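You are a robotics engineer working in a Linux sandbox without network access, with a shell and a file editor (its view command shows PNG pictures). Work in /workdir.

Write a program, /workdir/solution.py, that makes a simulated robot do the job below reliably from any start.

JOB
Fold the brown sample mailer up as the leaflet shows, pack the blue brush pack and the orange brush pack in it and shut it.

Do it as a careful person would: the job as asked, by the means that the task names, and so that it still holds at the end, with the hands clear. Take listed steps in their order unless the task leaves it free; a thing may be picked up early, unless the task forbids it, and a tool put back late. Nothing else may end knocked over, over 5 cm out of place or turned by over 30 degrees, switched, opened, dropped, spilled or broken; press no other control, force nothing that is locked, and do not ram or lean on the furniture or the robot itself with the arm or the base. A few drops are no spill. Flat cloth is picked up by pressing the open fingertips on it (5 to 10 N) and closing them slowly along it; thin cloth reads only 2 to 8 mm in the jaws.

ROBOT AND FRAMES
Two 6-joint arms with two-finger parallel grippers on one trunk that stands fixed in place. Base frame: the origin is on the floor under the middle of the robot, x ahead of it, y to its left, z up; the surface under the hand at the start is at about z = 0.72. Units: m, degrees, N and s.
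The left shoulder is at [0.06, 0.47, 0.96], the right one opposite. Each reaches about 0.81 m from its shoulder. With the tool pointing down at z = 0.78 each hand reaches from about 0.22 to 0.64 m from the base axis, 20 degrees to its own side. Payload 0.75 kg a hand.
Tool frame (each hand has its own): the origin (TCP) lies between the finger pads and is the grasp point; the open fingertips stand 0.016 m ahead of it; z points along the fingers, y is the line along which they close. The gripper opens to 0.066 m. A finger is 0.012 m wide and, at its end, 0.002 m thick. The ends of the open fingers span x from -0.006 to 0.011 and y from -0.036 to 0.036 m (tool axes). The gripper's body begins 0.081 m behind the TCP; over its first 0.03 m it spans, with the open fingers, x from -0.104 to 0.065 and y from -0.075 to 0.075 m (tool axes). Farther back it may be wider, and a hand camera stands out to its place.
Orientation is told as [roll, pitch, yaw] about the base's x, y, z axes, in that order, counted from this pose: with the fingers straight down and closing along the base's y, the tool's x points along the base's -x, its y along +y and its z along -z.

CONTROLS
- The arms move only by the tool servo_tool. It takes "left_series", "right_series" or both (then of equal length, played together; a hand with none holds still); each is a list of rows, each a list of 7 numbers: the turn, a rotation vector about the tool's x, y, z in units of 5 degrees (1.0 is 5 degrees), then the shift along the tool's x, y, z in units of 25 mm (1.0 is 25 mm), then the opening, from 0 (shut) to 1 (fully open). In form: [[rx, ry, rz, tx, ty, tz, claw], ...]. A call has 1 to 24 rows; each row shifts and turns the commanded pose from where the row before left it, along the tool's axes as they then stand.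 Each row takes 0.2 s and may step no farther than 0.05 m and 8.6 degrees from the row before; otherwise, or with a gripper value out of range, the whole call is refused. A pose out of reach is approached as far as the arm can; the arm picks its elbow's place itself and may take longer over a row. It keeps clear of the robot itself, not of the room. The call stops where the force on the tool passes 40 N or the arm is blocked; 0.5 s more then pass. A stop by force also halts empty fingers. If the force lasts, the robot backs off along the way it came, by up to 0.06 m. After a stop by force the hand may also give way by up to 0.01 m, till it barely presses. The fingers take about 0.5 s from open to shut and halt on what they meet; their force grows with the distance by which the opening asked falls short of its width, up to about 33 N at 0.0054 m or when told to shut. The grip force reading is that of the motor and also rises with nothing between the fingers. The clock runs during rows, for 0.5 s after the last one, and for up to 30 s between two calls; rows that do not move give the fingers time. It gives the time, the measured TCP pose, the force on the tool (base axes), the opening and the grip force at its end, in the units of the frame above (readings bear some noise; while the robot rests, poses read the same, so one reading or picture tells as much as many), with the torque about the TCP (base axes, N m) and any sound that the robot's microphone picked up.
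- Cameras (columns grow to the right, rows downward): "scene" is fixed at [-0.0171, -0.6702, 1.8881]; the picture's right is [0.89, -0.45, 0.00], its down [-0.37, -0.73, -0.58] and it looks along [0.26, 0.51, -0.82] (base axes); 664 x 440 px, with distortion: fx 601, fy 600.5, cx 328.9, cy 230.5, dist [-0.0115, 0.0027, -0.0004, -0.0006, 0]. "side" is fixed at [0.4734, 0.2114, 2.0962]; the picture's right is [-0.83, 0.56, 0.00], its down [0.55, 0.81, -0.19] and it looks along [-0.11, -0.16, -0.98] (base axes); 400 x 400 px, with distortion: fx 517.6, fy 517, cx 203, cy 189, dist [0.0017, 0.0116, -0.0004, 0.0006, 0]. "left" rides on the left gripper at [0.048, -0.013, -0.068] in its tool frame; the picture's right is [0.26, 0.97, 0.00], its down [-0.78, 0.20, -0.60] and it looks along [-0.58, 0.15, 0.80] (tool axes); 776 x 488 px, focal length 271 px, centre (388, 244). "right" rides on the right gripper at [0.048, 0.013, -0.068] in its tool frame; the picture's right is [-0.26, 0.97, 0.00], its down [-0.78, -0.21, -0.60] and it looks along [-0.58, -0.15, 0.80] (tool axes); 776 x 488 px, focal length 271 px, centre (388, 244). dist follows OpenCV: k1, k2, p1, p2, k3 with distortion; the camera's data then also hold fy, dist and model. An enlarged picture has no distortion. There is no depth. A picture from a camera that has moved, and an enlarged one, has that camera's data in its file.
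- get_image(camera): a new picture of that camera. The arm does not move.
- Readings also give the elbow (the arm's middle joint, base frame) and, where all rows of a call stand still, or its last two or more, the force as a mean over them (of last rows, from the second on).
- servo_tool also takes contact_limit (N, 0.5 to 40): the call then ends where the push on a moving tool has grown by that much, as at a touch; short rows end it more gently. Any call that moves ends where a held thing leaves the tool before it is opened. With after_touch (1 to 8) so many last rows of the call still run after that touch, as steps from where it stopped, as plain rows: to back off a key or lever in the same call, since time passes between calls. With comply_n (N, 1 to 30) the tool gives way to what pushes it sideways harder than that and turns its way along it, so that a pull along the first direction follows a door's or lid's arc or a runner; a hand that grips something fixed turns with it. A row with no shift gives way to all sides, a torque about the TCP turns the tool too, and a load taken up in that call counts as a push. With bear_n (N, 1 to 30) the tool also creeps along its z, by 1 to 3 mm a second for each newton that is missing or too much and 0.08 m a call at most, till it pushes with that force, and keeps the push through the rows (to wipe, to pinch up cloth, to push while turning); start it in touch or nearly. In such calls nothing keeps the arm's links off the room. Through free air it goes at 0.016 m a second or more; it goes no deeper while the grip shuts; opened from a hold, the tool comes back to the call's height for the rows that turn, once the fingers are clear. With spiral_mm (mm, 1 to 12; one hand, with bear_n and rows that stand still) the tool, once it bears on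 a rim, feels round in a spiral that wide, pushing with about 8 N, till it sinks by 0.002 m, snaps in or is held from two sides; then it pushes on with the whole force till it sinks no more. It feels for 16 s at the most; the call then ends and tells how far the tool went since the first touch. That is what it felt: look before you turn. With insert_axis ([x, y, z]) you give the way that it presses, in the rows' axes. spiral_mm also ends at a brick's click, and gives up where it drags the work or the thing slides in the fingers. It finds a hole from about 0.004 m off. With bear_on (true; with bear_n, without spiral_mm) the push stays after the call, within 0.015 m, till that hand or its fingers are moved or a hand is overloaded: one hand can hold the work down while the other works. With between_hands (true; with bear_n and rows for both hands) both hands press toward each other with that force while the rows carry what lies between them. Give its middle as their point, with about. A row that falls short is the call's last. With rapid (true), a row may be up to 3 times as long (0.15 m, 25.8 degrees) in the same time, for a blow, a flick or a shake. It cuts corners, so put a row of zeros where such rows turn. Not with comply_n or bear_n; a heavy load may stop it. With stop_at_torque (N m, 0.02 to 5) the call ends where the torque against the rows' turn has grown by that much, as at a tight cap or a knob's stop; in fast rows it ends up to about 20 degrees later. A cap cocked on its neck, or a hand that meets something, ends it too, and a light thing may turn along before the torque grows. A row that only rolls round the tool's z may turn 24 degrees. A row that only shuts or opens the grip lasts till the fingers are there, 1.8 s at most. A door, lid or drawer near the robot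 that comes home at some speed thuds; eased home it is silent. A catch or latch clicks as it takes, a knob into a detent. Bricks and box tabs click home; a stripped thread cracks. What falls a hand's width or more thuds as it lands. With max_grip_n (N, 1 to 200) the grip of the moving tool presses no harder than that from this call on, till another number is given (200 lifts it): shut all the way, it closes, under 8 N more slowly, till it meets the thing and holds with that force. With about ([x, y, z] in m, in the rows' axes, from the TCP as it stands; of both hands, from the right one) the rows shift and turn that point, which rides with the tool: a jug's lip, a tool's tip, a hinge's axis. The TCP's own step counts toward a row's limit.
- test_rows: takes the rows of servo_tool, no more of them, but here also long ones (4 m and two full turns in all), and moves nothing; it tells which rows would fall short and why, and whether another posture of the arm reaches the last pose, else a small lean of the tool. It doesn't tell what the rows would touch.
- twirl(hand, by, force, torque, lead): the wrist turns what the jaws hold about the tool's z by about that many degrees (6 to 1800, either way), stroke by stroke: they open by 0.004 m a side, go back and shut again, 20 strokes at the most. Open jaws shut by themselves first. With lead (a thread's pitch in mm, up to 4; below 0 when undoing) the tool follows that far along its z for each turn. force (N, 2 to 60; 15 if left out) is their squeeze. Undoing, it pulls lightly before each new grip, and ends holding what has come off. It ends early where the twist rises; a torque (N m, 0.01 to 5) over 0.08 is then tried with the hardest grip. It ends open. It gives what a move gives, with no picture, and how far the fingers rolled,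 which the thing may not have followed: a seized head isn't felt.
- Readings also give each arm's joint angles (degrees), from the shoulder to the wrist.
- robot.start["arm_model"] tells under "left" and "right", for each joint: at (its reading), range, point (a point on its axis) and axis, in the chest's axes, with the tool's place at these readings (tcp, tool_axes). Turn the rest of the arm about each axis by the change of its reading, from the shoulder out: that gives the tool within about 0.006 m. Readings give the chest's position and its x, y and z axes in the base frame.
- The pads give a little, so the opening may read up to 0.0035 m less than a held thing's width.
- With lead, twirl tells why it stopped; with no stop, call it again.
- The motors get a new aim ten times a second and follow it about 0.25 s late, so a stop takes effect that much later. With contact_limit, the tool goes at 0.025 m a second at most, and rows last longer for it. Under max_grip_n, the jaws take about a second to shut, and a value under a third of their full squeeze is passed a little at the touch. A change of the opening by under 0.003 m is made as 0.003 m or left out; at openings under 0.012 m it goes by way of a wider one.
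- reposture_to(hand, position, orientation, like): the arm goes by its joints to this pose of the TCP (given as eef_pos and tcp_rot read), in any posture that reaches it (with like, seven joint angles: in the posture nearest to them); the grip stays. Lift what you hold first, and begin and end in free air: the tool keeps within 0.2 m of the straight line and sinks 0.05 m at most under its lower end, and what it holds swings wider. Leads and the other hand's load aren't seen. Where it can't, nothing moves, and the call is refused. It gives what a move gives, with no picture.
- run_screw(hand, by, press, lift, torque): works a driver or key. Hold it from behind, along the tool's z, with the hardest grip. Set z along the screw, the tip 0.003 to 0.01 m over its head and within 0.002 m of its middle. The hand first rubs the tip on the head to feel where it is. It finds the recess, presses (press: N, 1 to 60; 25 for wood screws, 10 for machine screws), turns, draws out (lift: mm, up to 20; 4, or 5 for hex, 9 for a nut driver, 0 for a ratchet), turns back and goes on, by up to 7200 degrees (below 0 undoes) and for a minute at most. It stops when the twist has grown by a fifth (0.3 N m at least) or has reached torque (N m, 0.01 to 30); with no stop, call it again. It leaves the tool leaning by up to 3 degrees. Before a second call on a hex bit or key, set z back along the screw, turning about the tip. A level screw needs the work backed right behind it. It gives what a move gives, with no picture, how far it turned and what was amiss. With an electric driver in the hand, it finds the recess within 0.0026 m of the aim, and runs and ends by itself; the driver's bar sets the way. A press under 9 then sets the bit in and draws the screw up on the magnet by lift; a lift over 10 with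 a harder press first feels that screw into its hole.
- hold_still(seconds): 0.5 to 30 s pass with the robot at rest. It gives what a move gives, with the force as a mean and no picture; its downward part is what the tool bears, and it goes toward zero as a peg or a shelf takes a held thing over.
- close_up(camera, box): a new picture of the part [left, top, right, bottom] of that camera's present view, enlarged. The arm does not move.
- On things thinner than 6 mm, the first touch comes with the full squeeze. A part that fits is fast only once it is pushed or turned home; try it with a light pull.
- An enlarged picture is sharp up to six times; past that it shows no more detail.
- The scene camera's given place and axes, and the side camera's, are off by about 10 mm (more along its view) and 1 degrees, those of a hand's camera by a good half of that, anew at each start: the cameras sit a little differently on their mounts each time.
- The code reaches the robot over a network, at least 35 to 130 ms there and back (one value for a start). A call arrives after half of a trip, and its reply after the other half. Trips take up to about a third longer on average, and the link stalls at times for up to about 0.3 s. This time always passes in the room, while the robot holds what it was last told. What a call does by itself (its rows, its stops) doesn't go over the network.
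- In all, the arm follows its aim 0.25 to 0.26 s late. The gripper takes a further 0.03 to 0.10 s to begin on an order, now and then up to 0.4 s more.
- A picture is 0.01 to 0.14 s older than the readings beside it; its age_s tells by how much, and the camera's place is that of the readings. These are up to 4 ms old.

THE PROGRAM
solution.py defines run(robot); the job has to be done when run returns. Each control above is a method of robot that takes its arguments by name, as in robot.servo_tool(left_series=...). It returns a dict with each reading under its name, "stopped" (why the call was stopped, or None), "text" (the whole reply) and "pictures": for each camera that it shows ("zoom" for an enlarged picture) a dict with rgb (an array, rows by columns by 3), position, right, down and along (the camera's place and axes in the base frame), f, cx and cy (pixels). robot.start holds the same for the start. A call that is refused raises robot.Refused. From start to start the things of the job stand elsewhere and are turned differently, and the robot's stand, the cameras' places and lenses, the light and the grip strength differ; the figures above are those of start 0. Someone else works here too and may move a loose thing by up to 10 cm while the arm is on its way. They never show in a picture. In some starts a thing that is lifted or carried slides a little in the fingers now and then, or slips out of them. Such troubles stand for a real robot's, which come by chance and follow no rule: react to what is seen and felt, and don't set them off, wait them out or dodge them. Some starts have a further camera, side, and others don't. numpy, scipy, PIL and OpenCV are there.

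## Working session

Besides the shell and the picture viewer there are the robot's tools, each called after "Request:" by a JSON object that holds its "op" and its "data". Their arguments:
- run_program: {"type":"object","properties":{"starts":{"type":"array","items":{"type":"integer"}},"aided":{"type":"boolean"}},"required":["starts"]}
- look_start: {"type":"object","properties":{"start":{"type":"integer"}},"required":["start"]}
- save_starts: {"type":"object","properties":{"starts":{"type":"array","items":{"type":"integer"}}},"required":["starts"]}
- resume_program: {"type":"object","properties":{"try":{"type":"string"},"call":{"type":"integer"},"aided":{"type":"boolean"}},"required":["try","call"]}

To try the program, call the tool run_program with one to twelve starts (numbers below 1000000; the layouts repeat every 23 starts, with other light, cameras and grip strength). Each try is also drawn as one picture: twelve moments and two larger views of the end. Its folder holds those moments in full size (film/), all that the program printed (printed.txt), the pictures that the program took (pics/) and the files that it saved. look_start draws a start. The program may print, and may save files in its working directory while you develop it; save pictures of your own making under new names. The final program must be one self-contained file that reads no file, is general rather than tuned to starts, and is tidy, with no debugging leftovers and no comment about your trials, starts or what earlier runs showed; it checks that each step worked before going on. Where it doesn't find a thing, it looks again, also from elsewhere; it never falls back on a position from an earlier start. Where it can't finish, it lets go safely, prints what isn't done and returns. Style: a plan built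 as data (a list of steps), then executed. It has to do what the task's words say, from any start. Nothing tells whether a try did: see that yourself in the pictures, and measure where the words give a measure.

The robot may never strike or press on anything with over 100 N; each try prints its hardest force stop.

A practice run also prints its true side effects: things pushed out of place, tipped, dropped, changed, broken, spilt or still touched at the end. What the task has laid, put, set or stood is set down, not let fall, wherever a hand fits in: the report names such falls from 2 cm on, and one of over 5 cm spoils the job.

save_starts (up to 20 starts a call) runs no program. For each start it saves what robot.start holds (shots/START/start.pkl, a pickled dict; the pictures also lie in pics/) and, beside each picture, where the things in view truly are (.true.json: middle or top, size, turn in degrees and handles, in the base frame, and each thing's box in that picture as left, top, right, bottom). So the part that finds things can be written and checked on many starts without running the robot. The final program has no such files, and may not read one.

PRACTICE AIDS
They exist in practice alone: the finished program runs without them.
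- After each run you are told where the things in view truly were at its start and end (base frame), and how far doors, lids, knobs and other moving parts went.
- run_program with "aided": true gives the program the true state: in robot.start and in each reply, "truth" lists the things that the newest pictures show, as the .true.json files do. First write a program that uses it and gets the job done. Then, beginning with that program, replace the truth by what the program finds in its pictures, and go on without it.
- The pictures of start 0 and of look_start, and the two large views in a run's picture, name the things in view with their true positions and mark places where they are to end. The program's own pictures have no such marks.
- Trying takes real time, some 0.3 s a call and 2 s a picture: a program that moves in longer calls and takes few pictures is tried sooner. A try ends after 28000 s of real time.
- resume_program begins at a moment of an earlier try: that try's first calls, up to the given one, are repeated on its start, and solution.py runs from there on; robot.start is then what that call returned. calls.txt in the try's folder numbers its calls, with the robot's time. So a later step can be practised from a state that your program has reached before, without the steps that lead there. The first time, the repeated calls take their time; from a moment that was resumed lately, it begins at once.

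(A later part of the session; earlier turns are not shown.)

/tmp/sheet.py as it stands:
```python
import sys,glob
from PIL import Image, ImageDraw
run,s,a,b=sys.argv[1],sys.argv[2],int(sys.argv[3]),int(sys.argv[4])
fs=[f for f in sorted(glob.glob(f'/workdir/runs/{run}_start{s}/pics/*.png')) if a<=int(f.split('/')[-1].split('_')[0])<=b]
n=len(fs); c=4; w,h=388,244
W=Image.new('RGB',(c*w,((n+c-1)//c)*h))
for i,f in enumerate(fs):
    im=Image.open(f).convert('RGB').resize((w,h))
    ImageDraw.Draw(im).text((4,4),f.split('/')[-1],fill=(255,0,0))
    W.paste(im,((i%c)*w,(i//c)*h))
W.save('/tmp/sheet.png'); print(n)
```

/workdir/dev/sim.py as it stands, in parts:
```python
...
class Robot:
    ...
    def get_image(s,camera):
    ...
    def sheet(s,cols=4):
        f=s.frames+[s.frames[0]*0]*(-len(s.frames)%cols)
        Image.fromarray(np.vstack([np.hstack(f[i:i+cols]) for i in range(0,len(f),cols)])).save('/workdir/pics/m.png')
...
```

```bash
cd /workdir; python3 /tmp/sheet.py 062 142 127 366; sed -n '2380,2667p' solution.py; sed -n '3260,3424p' solution.py
```

```text
34
def front_grip(rig, hand, width=0, shift=0):
    """A station for holding the upright front wall near its end."""
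    s = SIDE[hand]
    leans = [(t, m) for t in range(4, 37, 4) for m in (s, -s)]
    ways = [
        rig.tip(
            point('front', {'front': 88}, (-95.5 - 0.45 * max(t - 20, 0), s * (56 - 0.25 * max(t - 20, 0)), -shift)),
            (-cos(t) * cos(88), s * sin(t), cos(t) * sin(88)),
            (0, m, 0),
            width
        )
        for t, m in leans
    ]
    return (
        np.array([w[0] for w in ways]),
        np.array([w[1] for w in ways]),
        width,
        {'front': 0},
        (),
        np.array([((t - 20) / 10) ** 2 + 4 * (m != s) for t, m in leans])
    )


def borne(station):
    """The station that the arm is sent to when it bears down at another."""
    return (station[0] - UPWARD * 0.012, station[1], 0, dict.fromkeys(HINGES, 0), (), 0)


def tipped(rig, p, R):
    """What poses become when the mailer is tipped up about its back edge."""
    edge = rig.centre + rig.axes @ [0.0515, 0, 0]
    turn = rotation(rig.axes[:, 1] * 18 * RAD)
    return (edge + (p - edge) @ turn.T, turn @ R)


def front_need(rig, hand, tipping=False):
    """What a hand has to reach to hold the front wall, even after a drift, and perhaps to tip the mailer by it."""
    grip = front_grip(rig, hand)
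    p, R = grip[:2]
    return (
        hand,
        [(p - R[:, :, 2] * 0.033, R), borne(grip), (p - rig.axes[:, 0] * 0.006, R)] + [tipped(rig, p, R)] * tipping
    )


def tips_next(rig, hand):
    """Whether a hand that takes the front wall will have to tip the mailer, for the other to raise a flat side wall."""
    return rig.angles[chain(OTHER[hand])[0]] < 32 and rig.angles['fearL'] > 75


def take_front(rig, hand):
    """Hold the mailer by its front wall, clear of where it and the lid's flaps will go."""
    grip = front_grip(rig, hand)
    out = 62 * cos(rig.angles['front'])
    later = (
        [(*grip[:3], {'front': 0, 'lid': 6, 'tuck': 112 if rig.angles['tuck'] < 50 else 70}, (), 0)]
        * (len(rig.latched) == 2)
        + [(*tipped(rig, *grip[:2]), *borne(grip)[2:])] * int(tips_next(rig, hand))
    )
    way = steer(
        rig,
        hand,
        [front_grip(rig, hand, np.clip(2 * out + 18, 30, 66), max(0, out - 25)), grip, borne(grip), *later, grip],
        rigid=True
    )
    approach(rig, hand, way[0], 60, 30)
    rig.jaws(hand, 0)
    if not 1 < rig.arm[hand].width < 7:
        raise Short('the front wall is not in the jaws')
    rig.bear(hand, 2)
    rig.move(hand, way[1:2])
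    rig.angles['front'] = 88


def lid_grip(rig, hand, back, Y, width, most=41):
    """A station for holding the lid by its side, just above the back wall."""
    A = {'back': back, 'lid': 0}
    station = beside(
        rig, hand, 'lid', A, point('lid', A, (130, SIDE[hand] * Y, 0)), width, None, range(1, most + 1, 8), 15
    )
    return (*station[:3], {'back': 0, 'lid': 0, 'sway': (back,)}, (), station[5])


def take_lid(rig, hand):
    """Hold the mailer by its upright lid, clear of where it may be carried."""
    start = rig.angles['back'] + rig.angles['lid']
    held = 89 if rig.latched else 80
    grip = lid_grip(rig, hand, held, 60, 0)
    way = steer(
        rig,
        hand,
        [lid_grip(rig, hand, start, 150, 44), lid_grip(rig, hand, start, 60, 44), grip]
        + carried(rig, grip, ear_place(rig)[2::3]),
        rigid=True
    )
    approach(rig, hand, way[0], 40, 15)
    rig.move(hand, way[1:2], step=0.015)
    rig.jaws(hand, 0)
    if not 1 < rig.arm[hand].width < 7:
        raise Short('the lid is not in the jaws')
    rig.bear(hand, 2)
    rig.move(hand, way[2:3])
    rig.angles['back'] = held - rig.angles['lid']


def take_side(rig, hand):
    """Hold the mailer by a finished side wall, leaning away from the lid."""
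    s = SIDE[hand]
    body = np.array([-sin(26), 0, cos(26)])

    def at(width, back=0):
        return leaned(
            rig,
            np.array([-14, s * (90 + width / 2), 46]) + body * back,
            body,
            np.array([0, s, 0]),
            width,
            dict.fromkeys(chain(hand) + [k + 'ear' + hand[0].upper() for k in 'fb'], 0),
            most=20,
            step=4
        )

    way = steer(rig, hand, [at(30, 45), at(30), borne(at(10)), at(10)], rigid=True)
    approach(rig, hand, way[0], 30, 20)
    rig.move(hand, way[1:2])
    rig.jaws(hand, 0, 20)
    if not 5 < rig.arm[hand].width < 17:
        raise Short('the side wall is not in the jaws')


def bear_down(rig, hand):
    """Press the held mailer on the table."""
    rig.bear(hand, 10)
    rig.move(hand, [rig.here(hand)])


# A way to hold the mailer: the hand, how it takes hold, and how far (mm) it draws back to let go.
Hold = namedtuple('Hold', 'hand take back')
HOLDS = {
    'pin': Hold('right', pin, 0),
    'side': Hold('right', take_side, 65),
    **{hand + ' lid': Hold(hand, take_lid, 95) for hand in HANDS},
    **{hand + ' front': Hold(hand, take_front, 40) for hand in HANDS}
}


def let_go(rig):
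    """End the hold on the mailer."""
    hand, take, back = HOLDS[rig.holder]
    rig.bear(hand, 0)
    if back:
        rig.move(hand, [rig.here(hand, width=30)])
    leave(rig, hand, 85, back)
    if take is take_front and not rig.latched:
        rig.angles['front'] = 84
    home(rig, hand)
    rig.holder = None


def hold_by(rig, holder):
    """Change over to this way of holding the mailer: pinned flat, by a wall or the lid, or not at all."""
    if rig.holder and (rig.holder != holder or holder != 'pin' and rig.arm[HOLDS[holder].hand].width < 0.8):
        let_go(rig)
    if rig.holder == holder:
        return
    hand, take, _ = HOLDS[holder]
    home(rig, OTHER[hand])
    if take is not pin:
        look(rig, hand, 'back' if take is take_lid else 'front')
    take(rig, hand)
    rig.holder = holder
    if take is not pin:
        bear_down(rig, hand)
        look(rig, OTHER[hand], 'back')


def ear_needs(rig, e):
    """What the right hand has to reach to turn its front (-1) or back (1) ear."""
    R = rig.axes @ np.array(
        [
            tilted(t, az) @ attitude(UPWARD, np.array([cos(r), sin(r), 0]))
            for t in (40, 60)
            for az in (-80, -110)
            for r in range(0, 360, 90)
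        ]
    )
    return [
        ('right', [(rig.centre + (rig.axes @ P - R @ [4, 0, 16]) / 1000, R)])
        for P in ((e * 84, -158, 48), (e * 37, -56, 28))
    ]


def ear_place(rig):
    """A route to where the right hand can turn its back ear and hold the mailer for the left ears."""
    return find_place(
        rig,
        outline(rig.angles),
        (0.355, 0.12, -3),
        (0.03, 0.03, 8),
        [
            *ear_needs(rig, 1),
            front_need(rig, 'right'),
            ('right', [lid_grip(rig, 'right', 80, Y, 0, 9) for Y in (60, 183)])
        ]
    )


def flap_place(rig):
    """A route to where the right hand can turn its front ear and get under its side flap."""
    flap = [
        flap_finger(rig, 'right', -1, P, up, 66)
        for P, up in (((-24, -255, 13), 45), ((6, -100, 76), 26), ((6, -260, 85), 34))
    ]
    return find_place(
        rig,
        outline(rig.angles),
        (0.355, 0.12, 0),
        (0.03, 0.03, 6),
        [*ear_needs(rig, -1), front_need(rig, 'left', True), ('right', flap)]
    )


def wall_place(rig):
    """A route to where the right hand reaches its side wall well, once that is raised."""
    P = np.vstack([outline(rig.angles, 0.008), block(np.linspace(-0.05, 0.05, 11), (-0.096,), (0,))[:, :2]])
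    return find_place(
        rig,
        P,
        (0.345, 0.05, 3),
        (0.02, 0.04, 8),
        [
            front_need(rig, 'left'),
            front_need(rig, 'right', True),
            ('right', [wall_jaws(rig, 'right', 21, -6, 8, most=20)])
        ],
        0.008
    )


def pack_place(rig):
    """A route to where the tray is clear of the lid."""
    return find_place(
        rig, outline(rig.angles, 0.008), (0.355, 0.155, 3), (0.02, 0.03, 6), [front_need(rig, hand) for hand in HANDS],
        0.008
    )


def slide(rig, hand, place):
    """Carry the held mailer to a place and see that it got there."""
    carry(rig, hand, place(rig))
    bear_down(rig, hand)
    look(rig, OTHER[hand], 'back')


# ---- The ears and the side walls -------------------------------------------------------------------------------------


def turn_ear(rig, hand, wall):
    """Push an ear in with the fingertips, far past square, and let it come back."""
    s = SIDE[hand]
    e = 1 if wall == 'back' else -1
    panel = wall[0] + 'ear' + hand[0].upper()
    start = rig.angles[panel]

    def at(a, gap=0, rise=0):
        P = point(
            panel,
            {**rig.angles, panel: a},
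            (e * 78, s * np.interp(a, [25, 70], [129 if wall == 'back' else 124, 128]), -4.5 - gap)
        )
        return poke(rig, P + UPWARD * rise, {panel: a}, [panel])

    way = steer(
        rig,
        hand,
        [poke(rig, np.array([e * 84, s * 158, 48]), {}, [panel]), at(start, 12, 4)]
        + [at(a) for a in np.linspace(start, 157 + 4 * min(rig.attempt, 2), 9)] + [at(a) for a in (130, 105, 86)]
        + [at(86, 14, 4), poke(rig, np.array([e * 15, s * 140, 55]), {panel: 86}, [panel])]
    )
    approach(rig, hand, way[0], 60)
    rig.move(hand, way[1:11], step=0.012, ang=6)
    rig.wait(4)
    rig.move(hand, way[11:], step=0.02, ang=7)
    leave(rig, hand, 55)
    rig.angles[panel] = 91
    look(rig, hand, panel, wall)


def back_off(rig):
    """Set a held pack back, open both hands and lift them clear."""
    for a in rig.arm.values():
        a.goal = a.pose
        a.q_goal = a.q.copy()
        a.sent = (a.p_read, a.R_read)
        a.q_sent = a.q.copy()
        a.bear = np.zeros(3)
    acts = [lambda: rig.move('right', rig.load.way_back, step=0.015, ang=7, resume=False)] if rig.load and rig.arm[
        'right'
    ].width > 10 else []
    for hand in sorted(HANDS, key=lambda hand: bool(rig.holder) and hand == HOLDS[rig.holder].hand):
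        low = rig.arm[hand].goal[0][2] < TABLE + 0.25
        acts += [lambda hand=hand: rig.jaws(hand, min(66, rig.arm[hand].width + 24))]
        acts += [lambda hand=hand: leave(rig, hand, 0, 40), lambda hand=hand: leave(rig, hand, 60)] * int(low) + [
            lambda hand=hand: home(rig, hand)
        ]
    for act in acts:
        try:
            act()
        except (Short, rig.robot.Refused) as why:
            print('  while backing off:', why)
    rig.holder = rig.load = None


# A step: its name, its action and arguments, how the mailer is held, the hinges it moves and the check that it is done.
Step = namedtuple('Step', 'what act args holder hinges done')


def past(**angles):
    """A check that hinges were seen beyond these angles."""
    return lambda rig: all(rig.angles[k] > a for k, a in angles.items())


def ear_step(hand, wall):
    """The step that turns an ear in."""
    ear = wall[0] + 'ear' + hand[0].upper()
    return Step(
        'turn the %s %s ear in' % (hand, wall),
        turn_ear,
        (hand, wall),
        OTHER[hand] + (' lid' if wall == 'back' else ' front'),
        [ear],
        past(**{ear: 84})
    )


def raise_step(hand):
    """The step that raises an outer wall."""
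    return Step(
        'raise the %s outer wall' % hand, raise_wall, (hand,), OTHER[hand] + ' front', chain(hand),
        past(**{chain(hand)[0]: 32})
    )


def roll_step(hand):
    """The step that rolls a side wall in."""
    return Step(
        'roll the %s wall in' % hand, roll_wall, (hand,), OTHER[hand] + ' front', chain(hand),
        lambda rig: latched(rig, hand)
    )


def pack_step(what, act, hand, name, berth):
    """A step that brings a pack to its berth."""
    return Step(what % name, act, (hand, name, berth), None, (), lambda rig: packed(rig, name, berth))


PLAN = [
    Step('find the mailer and the tray', survey, (), None, (), lambda rig: rig.seen is not None),
    Step('fold the front wall up', front_wall, ('left',), None, ['front'], past(front=70)),
    Step('lift a back ear', lift_ear, ('left',), 'pin', ['bearL'], past(bearL=14)),
    Step('raise the back wall', raise_back, ('left',), 'pin', ['back', 'bearL'], past(back=35)),
    Step(
        'crease the back wall',
        press_back,
        ('left',),
        'pin',
        ['back'],
        lambda rig: rig.angles['back'] > 82 - 3 * rig.attempt
    ),
    Step('bring the mailer near', slide, ('left', ear_place), 'left lid', (), arrived),
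    ear_step('right', 'back'),
    ear_step('left', 'back'),
    ear_step('left', 'front'),
    Step('shift the mailer for its right side', slide, ('left', flap_place), 'left front', (), arrived),
    ear_step('right', 'front'),
    raise_step('right'),
    Step('draw the mailer near', slide, ('left', wall_place), 'left front', (), arrived),
    raise_step('left'),
    roll_step('left'),
    roll_step('right'),
    Step('make room for packing', slide, ('left', pack_place), 'left front', (), arrived),
    pack_step('pack the %s', pack_in, 'right', PACKS[0], Berth(-17, 13, (6, -2, 4), 24)),
    pack_step('push the %s to the back', push_back, 'left', PACKS[0], Berth(8, 6)),
    pack_step('pack the %s', pack_in, 'right', PACKS[1], Berth(-44, 7, (-11, -3, 4), 12)),
    Step(
        'fold the tuck flap',
        fold_tuck,
        ('right',),
        'left front',
        ['tuck'],
        lambda rig: rig.angles['tuck'] > 58 - 3 * rig.attempt
    ),
    Step('fold the right wing', fold_wing, ('right',), 'left front', ['wingR'], past(wingR=86)),
    Step('fold the left wing', fold_wing, ('left',), 'side', ['wingL'], past(wingL=86)),
    Step(
        'shut the lid',
        shut_lid,
        ('left',),
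        None,
        ['lid', 'tuck'],
        lambda rig: rig.shut and rig.angles['lid'] > 82 and rig.angles['tuck'] > 75
    )
]


def attempt(rig, step):
    """Do one step till its check is met; after a mishap, back off and look again, and bring the mailer back within
    reach.
    """
    slides = [other for other in PLAN[:PLAN.index(step)] if other.act is slide]
    crowded = 0
    rig.target = None
    for tries in range(8):
        rig.attempt = min(tries, 4)
        try:
            if rig.astray:
                back_off(rig)
                if rig.seen is not None:
                    look(rig, HANDS[1 - tries % 2], *step.hinges, 'wingL', 'wingR', views=2)
                rig.astray = False
                if step.done(rig):
                    return True
                if crowded and slides:
                    hold_by(rig, slides[-1].holder if crowded % 2 else 'left lid')
                    slide(rig, *slides[-1].args)
                    rig.target = None
            hold_by(rig, step.holder)
            if step.args and not step.holder:
                home(rig, OTHER[step.args[0]])
            step.act(rig, *step.args)
            if step.done(rig):
                return True
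            print('  not yet')
        except Exception as why:
            print('  stopped:', why)
            rig.astray = True
            crowded = (crowded + 1) * isinstance(why, NoWay)
    return False


def run(robot):
    """Carry the plan out, step by step."""
    rig = Rig(robot)
    for i, step in enumerate(PLAN):
        print(step.what)
        if not attempt(rig, step):
            print('Not done:', '; '.join(step.what for step in PLAN[i:]))
            return back_off(rig)
    try:
        home(rig, *HANDS)
    except (Short, robot.Refused):
        back_off(rig)
    print('The mailer is packed and shut.')
```

View /tmp/sheet.png

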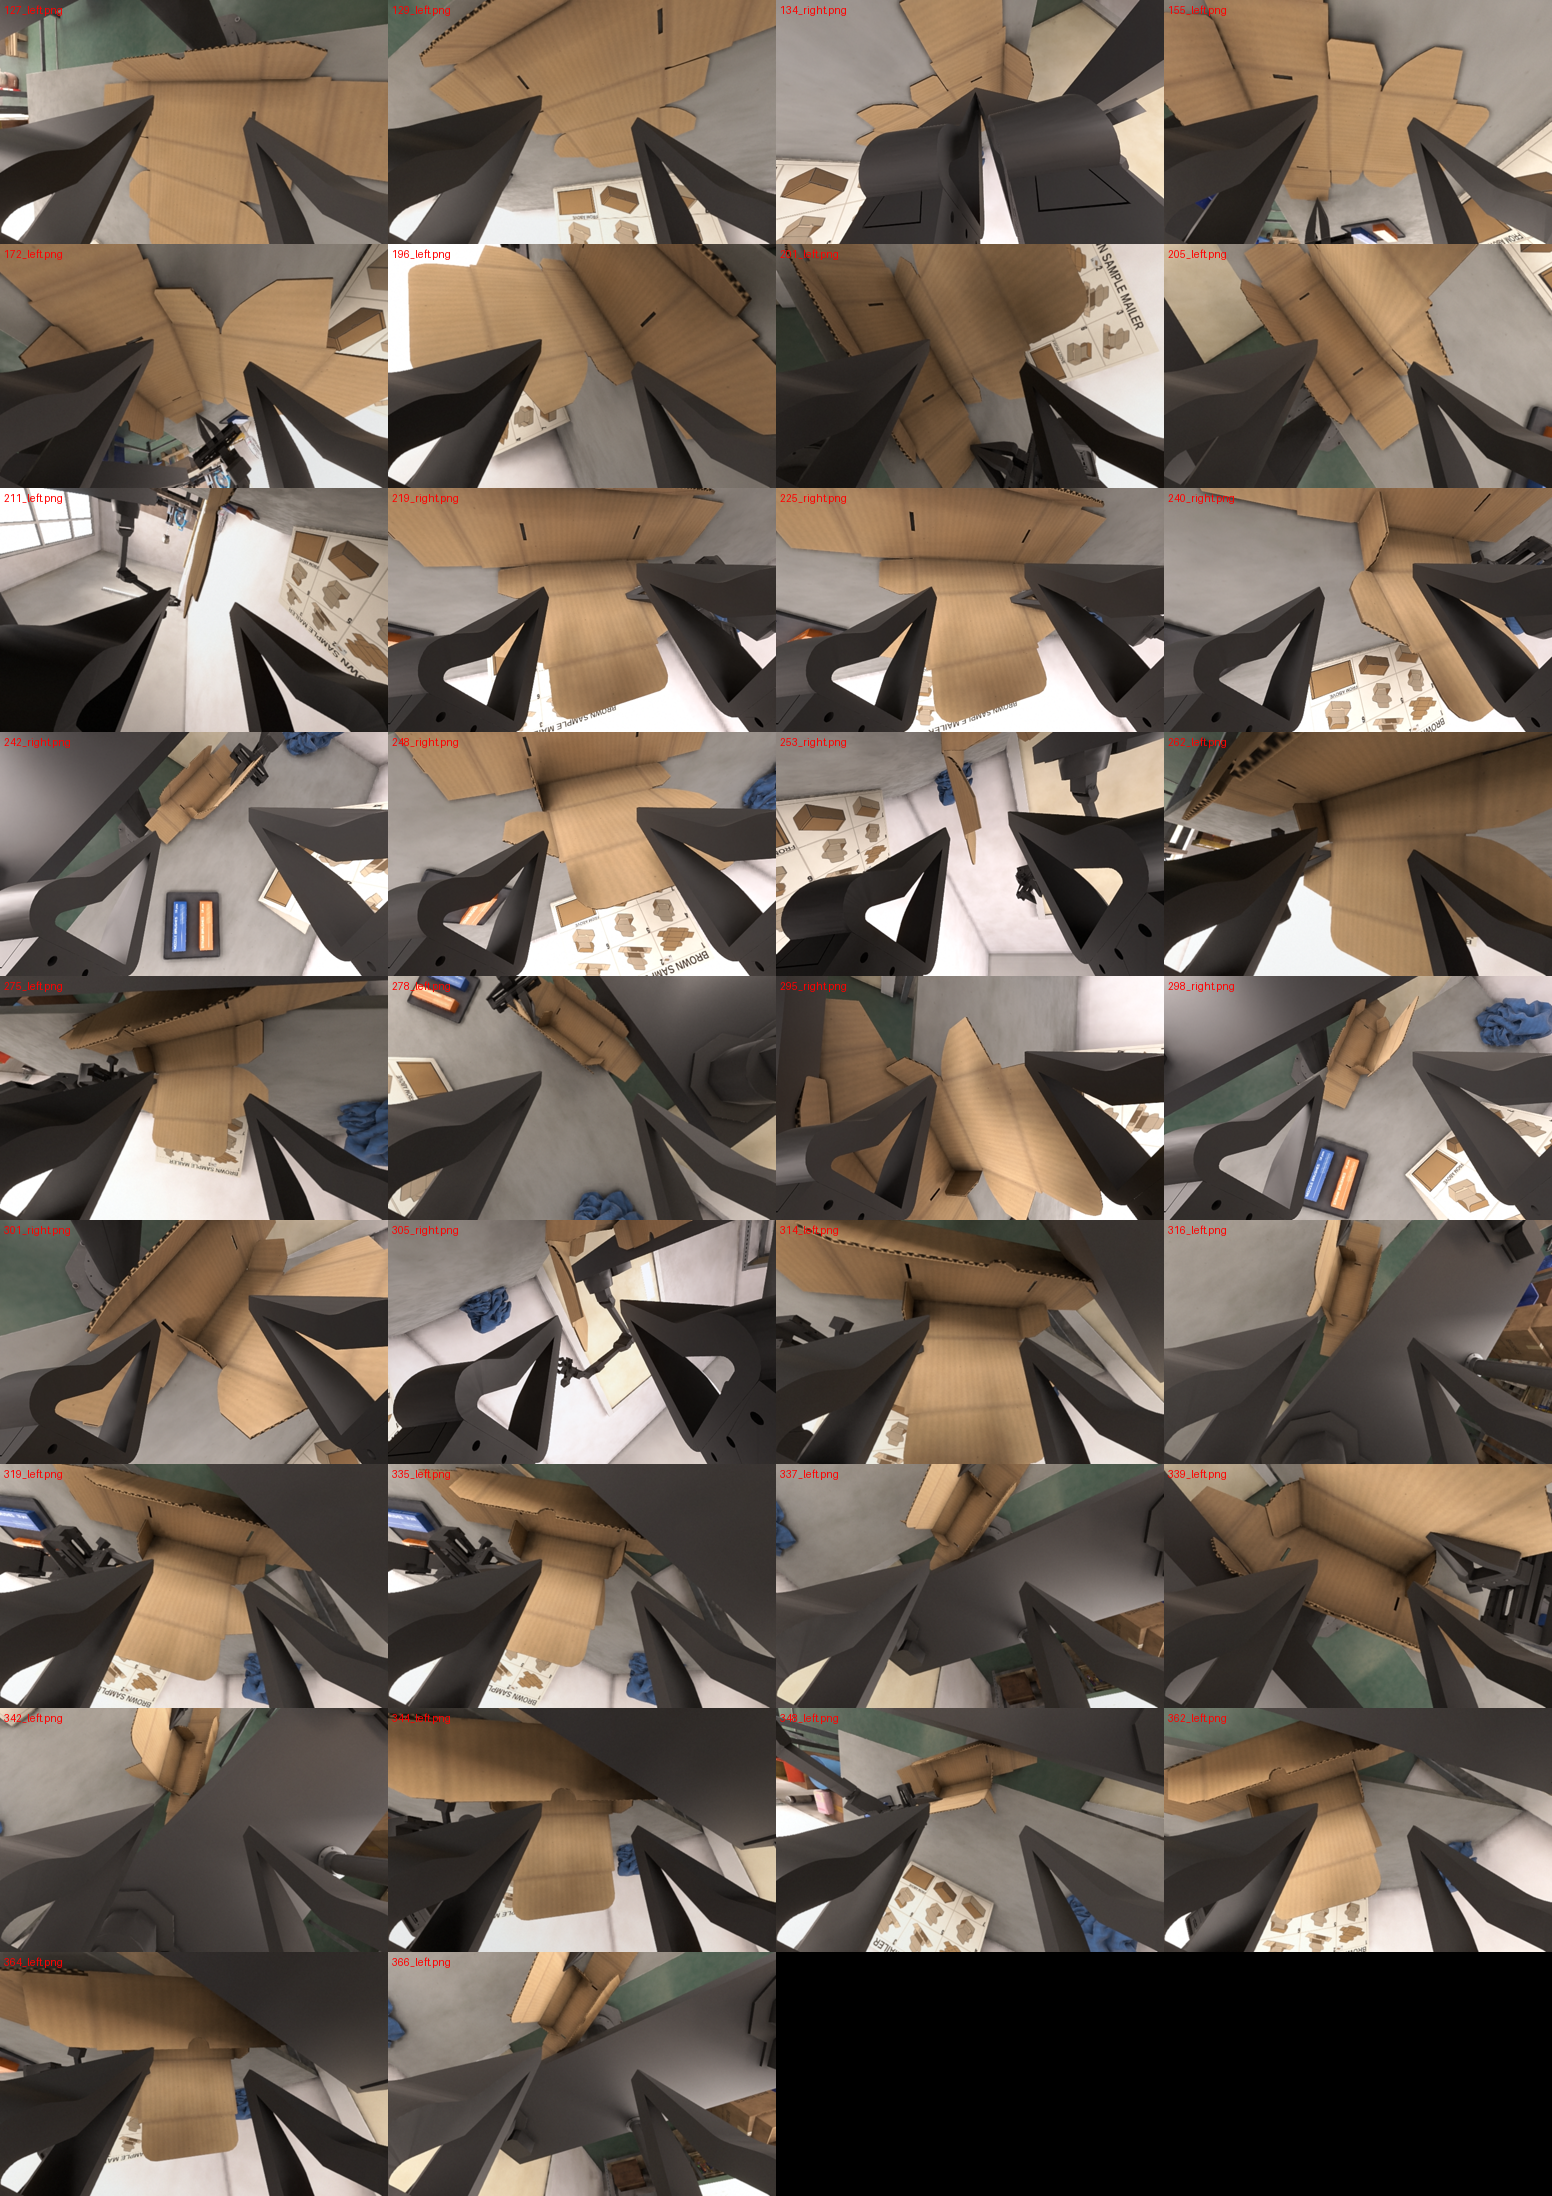

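```bash
cd /workdir; python3 - <<'E'
from PIL import Image
d='runs/062_start142/pics/'
fs=['253_right','262_left','275_left','278_left','295_right','298_right']
W=Image.new('RGB',(1552,488*3))
for i,f in enumerate(fs): W.paste(Image.open(d+f+'.png').convert('RGB'),((i%2)*776,(i//2)*488))
W.save('/tmp/sheet.png')
E
cat runs/062_start142/pics/275_left.json | cut -c1-900; ls dev; cat dev/go.py; cat dev/rem.py | head -60; ls runs/062_start142/film
```

```text
{"position": [0.1358, 0.1953, 0.9298], "right": [0.0653, 0.9757, -0.2093], "down": [0.4275, 0.1622, 0.8893], "along": [0.9016, -0.1475, -0.4065], "f": 271.1, "cx": 388.0, "cy": 244.0, "age_s": 0.027}
CAL.pkl
aids.py
all.sh
bak1
bak2
bak3
bak4
bak5
bak6
build.py
c1.py
c2.py
c3.py
cal.pkl
cals.py
clr.py
cost.py
data.py
drv.py
e1.py
e10.py
e11.py
e12.py
e13.py
e2.py
e20.py
e21.py
e22.py
e23.py
e24.py
e3.py
e4.py
e5.py
e6.py
e7.py
e8.py
e9.py
e_a.py
e_b.py
e_c.py
e_d.py
e_e.py
ears.sh
ed.py
f.sh
final_060.py
final_062.py
fit.py
flatfit.py
flt.py
g.py
geo.py
go.py
kin.py
last.sh
lay.json
lay.py
lay2.py
lay3.py
lg.sh
lib0.py
lib1.py
look.py
main.py
mk.sh
model.py
mont.py
motion.py
off.py
packs.py
plan.py
rect.py
rect2.py
region.py
rem.py
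see.py
sim.py
steps.py
steps_old1.py
steps_old2.py
steps_old3.py
sum.sh
t.py
t10.py
t11.py
t12.py
t13.py
t14.py
t2.py
t20.py
t21.py
t22.py
t23.py
t24.py
t25.py
t26.py
t27.py
t28.py
t3.py
t4.py
t5.py
t6.py
t7.py
t8.py
t9.py
tdrag.py
tfinal.py
top.py
track.py
true_poses.npy
x1.py
x10.py
x11.py
x12.py
x13.py
x14.py
x2.py
x3.py
x4.py
x5.py
x6.py
x7.py
x8.py
x9.py
"""go.py start|rundir from to [shot-from] [extra files]: build solution.py for a remote test"""
import sys,base64,pickle,glob
w,a,z=sys.argv[1],int(sys.argv[2]),int(sys.argv[3]); shot=int(sys.argv[4]) if len(sys.argv)>4 else a; st=''; start=w
if a:
    d=glob.glob(f'/workdir/runs/{w}*')[0]; f=glob.glob(f'{d}/**/st{a}.pkl',recursive=True)[0]; raw=open(f,'rb').read(); st=base64.b64encode(raw).decode(); start=d.split('start')[-1]; print('resume',d,'call',pickle.loads(raw)[0])
src=''.join(open(f'/workdir/dev/{f}.py').read()+'\n' for f in ['lib0','kin','model','motion','plan','see','look','fit','track','packs','steps','aids']+sys.argv[5:]+['rem'])
open('/workdir/solution.py','w').write(src+f'STATE={st!r}; FROM={a}; TO={z}; SHOT={shot}; START={int("".join(c for c in start if c.isdigit()))}\n')
class Counted:
    def __init__(s,r,n): s.__dict__.update(r=r,n=n)
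    def __getattr__(s,k):
        v=getattr(s.r,k)
        if k in('start','Refused'): return v
        def f(**kw): s.n+=1; return v(**kw)
        return f
def run(robot):
    import base64,traceback,sys,time
    real=sys.stdout; sys.stdout=open('log.txt','w',buffering=1)
    try: run2(robot)
    finally: sys.stdout=real
def run2(robot):
    import base64,traceback,time
    t0=time.time()
    r=Counted(robot,0); b=Rig(r)
    if STATE:
        n,d,arms=pickle.loads(base64.b64decode(STATE)); r.n=n; b.__dict__.update(d); b.packs={n:Pack(*p) for n,p in b.packs.items()}
        for h in HANDS: b.arm[h].__dict__.update(arms[h])
        b.take(robot.start)
    try:
        for i in range(FROM,min(TO,len(PLAN))):
            st=PLAN[i]; b.tag=i; print('==',i,st.what,b.last['clock'],r.n,'real %.0f'%(time.time()-t0)); assert attempt(b,st),'gave up'
            pickle.dump((r.n,{k:{n:tuple(p) for n,p in v.items()} if k=='packs' else v for k,v in b.__dict__.items() if k not in('r','arm','last','load')},{h:b.arm[h].__dict__ for h in HANDS}),open('st%d.pkl'%(i+1),'wb'))
        if TO>=len(PLAN): home(b,*HANDS)
    except Exception as e:
        print(type(e).__name__,e,[(f.name,f.lineno) for f in traceback.extract_tb(e.__traceback__)][1:])
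        if b.c is not None: b.note('fail',*HANDS)
    print('end',b.last['clock'],r.n,'real %.0f'%(time.time()-t0))
00_0s.png
01_40s.png
02_89s.png
03_135s.png
04_193s.png
05_275s.png
06_452s.png
07_640s.png
08_802s.png
09_949s.png
10_1172s.png
11_1318s.png
```

View /tmp/sheet.png

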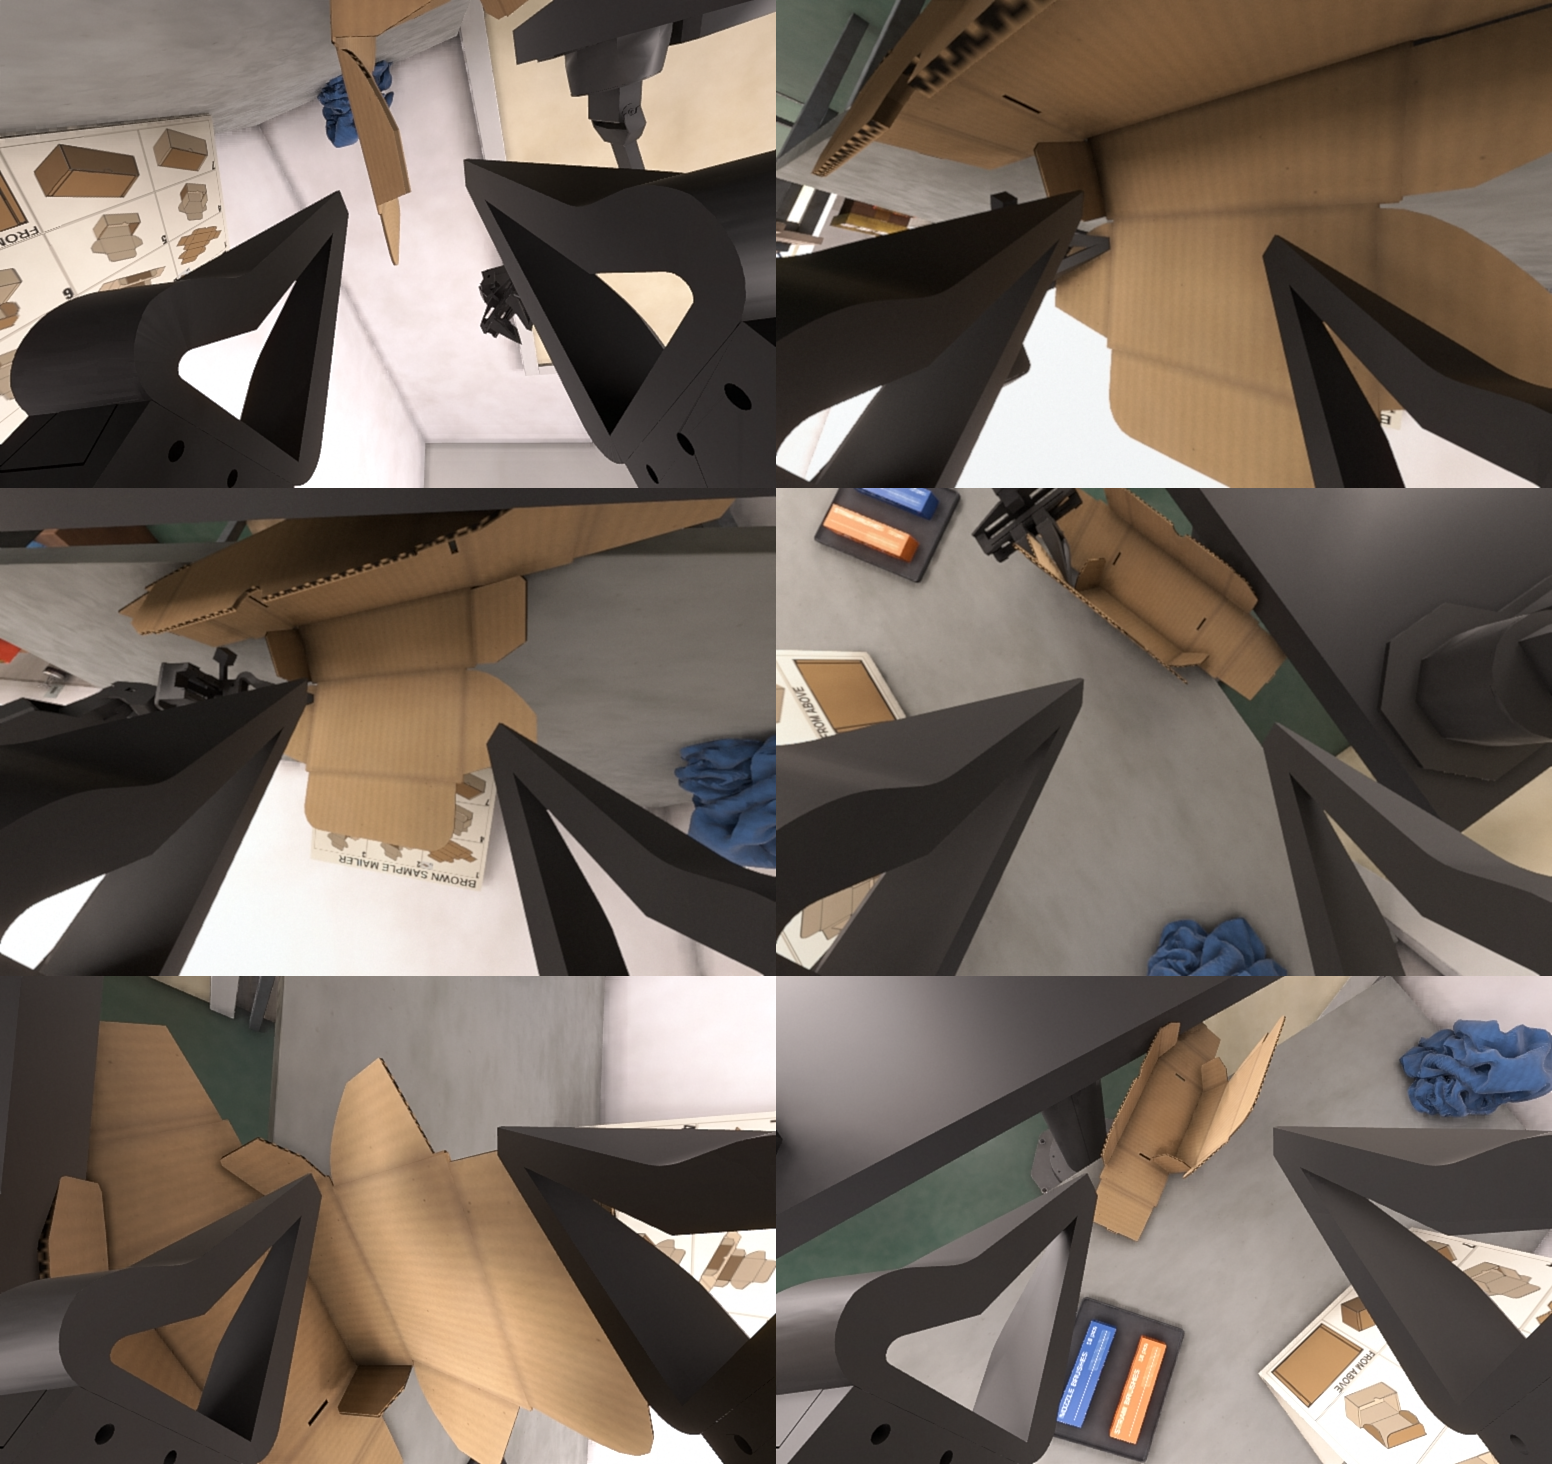

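```bash
cd /workdir; cat dev/aids.py | head -90; sed -n '398,622p' solution.py
```

```text
import os,pickle
from PIL import Image
np.set_printoptions(precision=4,suppress=True,linewidth=160)
def odd(r):
    for l in r['text'].split('\n'):
        if not l.startswith(('left_','right_','clock','chest','left joints allow','right joints allow','stops so far')) and 'of its own' not in l: print('  !',l)
OFFLINE=False
LONG={'front':'front wall','back':'back wall','lid':'lid','tuck':'tuck flap'}
for n,s in (('L','left'),('R','right')):
    for k,v in dict(fear='front ear',bear='back ear',wing='lid wing',outer='outer wall',top='wall top',inner='inner wall').items(): LONG[k+n]=s+' '+v
class Aids:
    def upd(s,r):
        s.__dict__.setdefault('T',{})
        for t in r.get('truth') or []: s.T[t['name'].replace('brown sample mailer','').strip()]=t
        if 'zoom' not in r['pictures'] and not any(h in r['pictures'] for h in HANDS) or r is s.r.start or r.get('stopped') or 'heard' in r['text']: odd(r)
    def truth(s):
        m=s.T['']; g=s.gauge
        return np.r_[(np.array(m['centre'][:2])+g[:2])*1000,(m['yaw']+90+g[2]+180)%360-180,[s.T[LONG[n]]['now'] if LONG[n] in s.T else 0 for n in HINGES]]
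    gauge=np.zeros(3); tag=0; wanted=()
    def keep(s,view,cam):
        if OFFLINE:
            if os.environ.get('P'): Image.fromarray(view.rgb).save('/tmp/p%03d.png'%s.r.calls)
            return
        pickle.dump(dict(call=s.r.n,cam=cam,f=view.f,centre=view.centre,R=view.R,p=view.p,T=dict(s.T),tag=s.tag,wanted=s.wanted,gauge=s.gauge,arms={h:dict(q=a.q,cal=a.cal,width=a.width,cast=a.cast) for h,a in s.arm.items()},pose=pose_of(s),ang=dict(s.ang),seen=getattr(s,'seen',None),latched=set(s.latched),load=s.load and s.load.corners),open('k%03d.pkl'%s.r.n,'wb'))
    def want(s,*w): s.wanted=w
    def compare(s):
        if '' not in s.T: return
        m=s.T['']; s.gauge=np.r_[(s.c-m['centre'])[:2],(np.degrees(rv(s.M)[2])-m['yaw']-90+180)%360-180]; print('   vs truth',(s.gauge*[1000,1000,1]).round(1))
    def verdict(s,fit,x,wanted):
        head='   look#%d v%d hit %.2f/%d%s'%(getattr(s.r,'n',0),len(fit.views),fit.hits.mean() if len(fit.hits) else 0,len(fit.hits),'' if fit.good else ' BAD')
        moved=x[:3]-fit.prior[:3]; head+=' moved %s'%moved.round().astype(int)*bool((abs(moved)>[4,4,2]).any())
        if '' not in s.T: return print(head,*['%s=%.0f'%(n,v) for n,v,p in zip(HINGES,x[3:],fit.prior[3:]) if n in wanted or abs(v-p)>4])
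        t=s.truth(); e=x[:19]-t; e[:2]=e[:2]@ex([0,0,t[2]*RAD])[:2,:2]; off=(abs(e[:3])>[3.5,3.5,1.8]).any() or any(abs(v)>5 for n,v in zip(HINGES,e[3:]) if n[:3] not in('top','inn'))
        print(head,'err',e[:3].round(1),*['%s %.0f%+.0f'%(n,a,v) for n,a,v in zip(HINGES,t[3:],e[3:]) if n in wanted or abs(v)>5],'OFF'*bool(off),s.wanted[0]*(s.wanted==('glance',)) if s.wanted else '')
    def found(s,name,pack,worth=0):
        if pack is None: return print('   %s not found %.2f'%(name[:6],worth))
        out='   %s at %s tilt %.0f %s %.2f'%(name[:6],((pack.centre-s.c)@s.M*1000).round(),np.degrees(np.arccos(min(1,pack.axes[2,2]))),'edge'*bool(pack.half[0]<10),worth)
        if name in s.T: t=s.T[name]; out+=' err %s yaw %.1f true tilt %.0f'%(((pack.centre-t['centre']-s.gauge*[1,1,0])@s.M*1000).round(),(np.degrees(np.arctan2(pack.axes[1,1],pack.axes[0,1]))-t['yaw']-s.gauge[2]+90)%180-90,t['tilt'])
        print(out)
    def log(s,when,*what):
        if when: print(*what)
    def steered(b,h,stations,way,cost):
        print('   steer %.0f'%cost,*['(%.0f,%.0f,%.0f)'%(np.degrees(np.arccos(min(1,-R[2,2]))),np.degrees(np.arctan2(-R[1,2],-R[0,2])),np.degrees(np.arctan2(-R[1,0],-R[0,0]))) for R in [b.M.T@w[1] for w in way[::3]]])
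        if os.environ.get('Q'):
            for st,(p,R,w,q) in zip(stations,way):
                at,ax=(p-b.c)@b.M*1000,b.M.T@R; P=(at+hand_points(h,w)@ax.T)[None]; A={**b.ang,**st[3]}; g,t=clearance(P,A,st[4]); print('     q',q.round().astype(int),'gap %.0f edge %.0f through %.0f low %.0f'%(g[0],edge_gap(at[None],ax[None],A)[0],t[0],P[0,24:,2].min()))
    def st(s,h):
        a=s.arm[h]; p,R=a.pose; return '%s%s F%s w%.0f'%(h[0],((p+R@np.array([0.004,0,0.016])-s.c)@s.M*1000).round(0).astype(int),(np.array(s.last[h+'_wrist_force'])@s.M).round(0).astype(int),a.width)
    def angles(s):
        if '' not in s.T: return ''
        m=s.T['']; A={k:s.T[v]['now'] for k,v in LONG.items() if v in s.T}; old=getattr(s,'told',{}); ch={k:v for k,v in A.items() if abs(v-old.get(k,0))>0.9}; s.told={**old,**ch}
        return ' '.join('%s=%.0f'%kv for kv in ch.items())+' |m %s %.0f t%d'%(((np.array(m['centre'])+s.gauge*[1,1,0]-s.c)@s.M*1000).round().astype(int)[:2],(m['yaw']+90+s.gauge[2]-np.degrees(rv(s.M)[2])+180)%360-180,m['tilt'])
    def note(s,tag,*hands,**view):
        if not hands and not view: return print(tag)
        print(tag,*[s.st(h) for h in hands],s.angles(),s.r.report() if OFFLINE else '')
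        if view and OFFLINE: s.r.view(tag,**view)
    def fine(b,tag,h):
        n=h[0].upper(); print('   ',tag,b.st(h),*['%s=%.1f'%(k,b.T[LONG[k]]['now']) for k in ('front','back','fear'+n,'bear'+n,'outer'+n,'top'+n,'inner'+n) if LONG[k] in b.T],'g%.0f'%b.last[h+'_gripper_force'],b.r.report() if OFFLINE else '')
    def failed(b,why):
        import traceback
        print('   Short',type(why).__name__,why,[(f.name,f.lineno) for f in traceback.extract_tb(why.__traceback__)][1:])
        if b.c is not None: b.note('stopped',*HANDS,az=200); print('   pose',(pose_of(b)*[1,1,57.3]).round(3),*[(h,a.q.round(),a.qc.round()) for h,a in b.arm.items()])
for k,v in vars(Aids).items():
    if not k.startswith('__'): setattr(Rig,k,v)
class Rig:
    """The robot, and what is known about the mailer, the packs and the tray."""

    def __init__(self, robot):
        self.robot = robot
        self.axes = self.centre = self.angles = self.seen = None
        self.tray = self.leaflet = self.span = None
        self.holder = self.load = self.target = None
        self.astray = self.shut = False
        self.heard = ''
        self.attempt = 0
        self.latched = set()
        self.packs = {}
        self.arm = {hand: Arm(hand) for hand in HANDS}
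        self.take(robot.start)
        for arm in self.arm.values():
            arm.opening = min(66, arm.width)
            arm.goal = arm.pose
            arm.q_goal = arm.q.copy()
            arm.sent = (arm.p_read, arm.R_read)
            arm.q_sent = arm.q.copy()

    def take(self, reply):
        """Take in a reply's readings and sounds."""
        self.last = reply
        self.heard += ''.join(re.findall('heard.*', reply['text']))
        for arm in self.arm.values():
            arm.read(reply)

    def swing(self, hand, q, depth=0):
        """Go straight to these joint angles."""
        arm = self.arm[hand]
        arm.side = np.clip(arm.side + (q - arm.q) / 0.5, -1, 1)
        arm.bear = np.zeros(3)
        try:
            self.aim(hand, arm.order(q))
        except self.robot.Refused as why:
            if depth > 1:
                raise Short(str(why))
            self.swing(hand, (arm.q + q) / 2, depth + 1)
            self.swing(hand, q, depth + 1)
        arm.goal = fk(hand, q + arm.cal[:6])
        arm.q_goal = q

    def aim(self, hand, q):
        """Reposture to a joint order."""
        arm = self.arm[hand]
        p, R = fk(hand, q)
        self.take(
            self.robot.reposture_to(
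                hand=hand, position=p.tolist(), orientation=to_rpy(R).tolist(), like=[*q[:2], 0, *q[2:]]
            )
        )
        arm.sent = (p, R)
        arm.q_sent = q

    def send(self, orders, rest=2, resume=True, **kw):
        """Play each hand's list of joint orders and openings as servo rows; all lists are of one length."""
        hands = list(orders)
        steps = list(zip(*orders.values()))
        steps += steps[-1:] * rest
        while steps:
            ser = {hand: [] for hand in hands}
            owner = []
            cmd = {hand: self.arm[hand].sent for hand in hands}
            for i, step in enumerate(steps):
                ends = {hand: fk(hand, q) for hand, (q, _) in zip(hands, step)}
                n = int(
                    1
                    + max(
                        max(
                            np.linalg.norm(p - cmd[hand][0]) / 0.046, np.linalg.norm(rotvec(cmd[hand][1].T @ R)) / 0.143
                        )
                        for hand, (p, R) in ends.items()
                    )
                )
                if len(owner) + n > 24:
                    break
                for hand, (q, c) in zip(hands, step):
                    (p, R), (p1, R1) = (cmd[hand], ends[hand])
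                    turn = rotvec(R.T @ R1) / n
                    for _ in range(n):
                        ser[hand].append(
                            np.round(
                                [*np.degrees(turn) / 5, *R.T @ (p1 - p) / n / 0.025, np.clip(c / 66, 0, 1)], 7
                            ).tolist()
                        )
                        R = R @ rotation(turn)
                cmd = ends
                owner += [i] * n
            before = {hand: (arm.p_read, arm.R_read) for hand, arm in self.arm.items() if hand not in hands}
            self.take(self.robot.servo_tool(**{hand + '_series': v for hand, v in ser.items()}, **kw))
            why = self.last['stopped']
            done = owner[-1]
            if why:
                row = re.search('row (\\d+)', why)
                done = owner[min(int(row[1]), len(owner)) - 1] if row else done
            for hand, (q, c) in zip(hands, steps[done]):
                arm = self.arm[hand]
                arm.sent = cmd[hand]
                arm.opening = c
                arm.q_sent = q
            if why and 'held thing left' in why:
                steps = steps[done:] * resume
                for hand, pose in before.items():
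                    arm = self.arm[hand]
                    arm.sent = pose
                    self.send({hand: [(arm.q_sent, arm.opening)]}, rest=0)
                for hand in hands:
                    self.aim(hand, self.arm[hand].q_sent)
            elif why:
                raise Short(why)
            elif 'out of reach' in self.last['text']:
                raise NoWay('out of reach')
            else:
                steps = steps[done + 1:]

    def move(self, hand, way, step=0.01, ang=4, free=False, other=None, **options):
        """Go straight through waypoints (position, axes, opening and perhaps joint angles); the other hand may go
        along.
        """
        paths = {hand: way, **({OTHER[hand]: other} if other else {})}
        tracks = {hand: [] for hand in paths}
        at = {hand: (*self.arm[hand].goal, self.arm[hand].opening, self.arm[hand].q_goal) for hand in paths}
        for points in zip(*paths.values()):
            to = {
                hand: (*w[:3], self.arm[hand].joints(*w[:2], w[3] if len(w) > 3 else at[hand][3]))
                for hand, w in zip(paths, points)
            }
            n = int(
                1
                + max(
                    max(
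                        np.linalg.norm(p1 - p) / step,
                        np.degrees(np.linalg.norm(rotvec(R.T @ R1))) / ang,
                        abs(c1 - c) / 2000 / step,
                        abs(q1 - q).max() / 10
                    )
                    for (p, R, c, q), (p1, R1, c1, q1) in zip(at.values(), to.values())
                )
            )
            for hand in paths:
                tracks[hand] += [
                    (self.arm[hand].between(at[hand], to[hand], u), at[hand][2] + (to[hand][2] - at[hand][2]) * u)
                    for u in np.arange(1, n + 1) / n
                ]
            at = to
        orders = {hand: [] for hand in paths}
        for hand in paths:
            arm = self.arm[hand]
            was = arm.q_goal if arm.bear.any() else arm.q
            arm.goal = at[hand][:2]
            arm.q_goal = at[hand][3]
            for q, c in tracks[hand]:
                arm.side = np.clip(arm.side + (q - was) / 0.1, -1, 1)
                was = q
                orders[hand].append((arm.order(q), c))
        self.send(orders, **options)
        if free:
            arm.offset += 0.3 * np.clip(arm.q - arm.q_goal, -0.4, 0.4) * (abs(arm.side) > 0.99)

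    def here(self, hand, shift=(0, 0, 0), back=0, width=None):
        """A waypoint beside the present one: shifted (mm, mailer axes) and drawn back along the fingers."""
        arm = self.arm[hand]
        p, R = arm.goal
        return (p + (self.axes @ shift - R[:, 2] * back) / 1000, R, arm.opening if width is None else width)

    def settle(self, hand, within=0.001):
        """Correct what the hand lacks of its goal in free air."""
        for _ in range(4):
            if np.linalg.norm(self.arm[hand].pose[0] - self.arm[hand].goal[0]) > within:
                self.move(hand, [self.here(hand)], free=True)

    def bear(self, hand, force):
        """From the next move on, bear down with about this force."""
        self.arm[hand].bear = -force * UPWARD

    def press(self, hand, force, tries=5):
        """Lean on what the fingertips meet, with about this force (base axes)."""
        arm = self.arm[hand]
        arm.bear = np.array(force, float)
        for _ in range(tries):
            was = arm.pose[0]
            arm.side = np.clip(load(hand, arm.q, arm.bear) / 0.4, -1, 1)
            self.send({hand: [(arm.order(arm.q), arm.opening)]})
            arm.goal = arm.pose
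            arm.q_goal = arm.q.copy()
            if (arm.pose[0] - was) @ unit(force) < 0.0006:
                break

    def finger(self, hand, way):
        """Where the tip of the finger on that side is (mm, mailer frame)."""
        arm = self.arm[hand]
        p, R = arm.pose
        return (
            (p + R @ [0.004, np.sign(R[:, 1] @ self.axes @ way) * arm.width / 2000, 0.016] - self.centre) @ self.axes
            * 1000
        )

    def jaws(self, hand, width, force=200):
        """Open or shut the jaws to a width (mm)."""
        arm = self.arm[hand]
        self.send({hand: [(arm.q_sent, width)]}, max_grip_n=force)

    def wait(self, t):
        """Hold still."""
        self.take(self.robot.hold_still(seconds=t))

    def tip(self, P, body, mount, width=0, finger=None):
        """A waypoint with the fingertips, or the finger on one side, at P (mm, mailer frame)."""
        R = self.axes @ attitude(body, np.array(mount, float))
        side = 0 if finger is None else np.sign(R[:, 1] @ self.axes @ finger)
        return (self.centre + (self.axes @ P - R @ [4, side * width / 2, 16]) / 1000, R, width)

    def on(self, panel, angles, P, body, mount, width=0, finger=None):
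        """The same, given in a panel's own flat coordinates."""
        Rs, ts = panel_frames(angles)
        R, t = (Rs[NAMES.index(panel)], ts[NAMES.index(panel)])
        return self.tip(R @ P + t * 1000, R @ body, R @ mount, width, None if finger is None else R @ finger)


# ---- Choosing the hands' poses ---------------------------------------------------------------------------------------

# For each panel, how far (mm) a point of the flat blank lies outside it.
OUTSIDE = np.array([distance_transform_edt(m == 0) for m in MASKS], np.float32)
```

```bash
cd /workdir; cat > solution.py <<'E'
import numpy as np
def run(robot):
    r = robot.start
    print(r['text'][:1500])
    T = {}
    for cam in ('scene', 'side', 'left', 'right'):
        r = robot.get_image(camera=cam)
        for t in r.get('truth') or []:
            T[t['name'].replace('brown sample mailer', '').strip()] = t
    m = T.get('')
    print(m and (m['centre'], m['yaw'], m['tilt']), {k: t['now'] for k, t in T.items() if 'now' in t and abs(t['now']) > 1})
E
```

```text
(no output)
```

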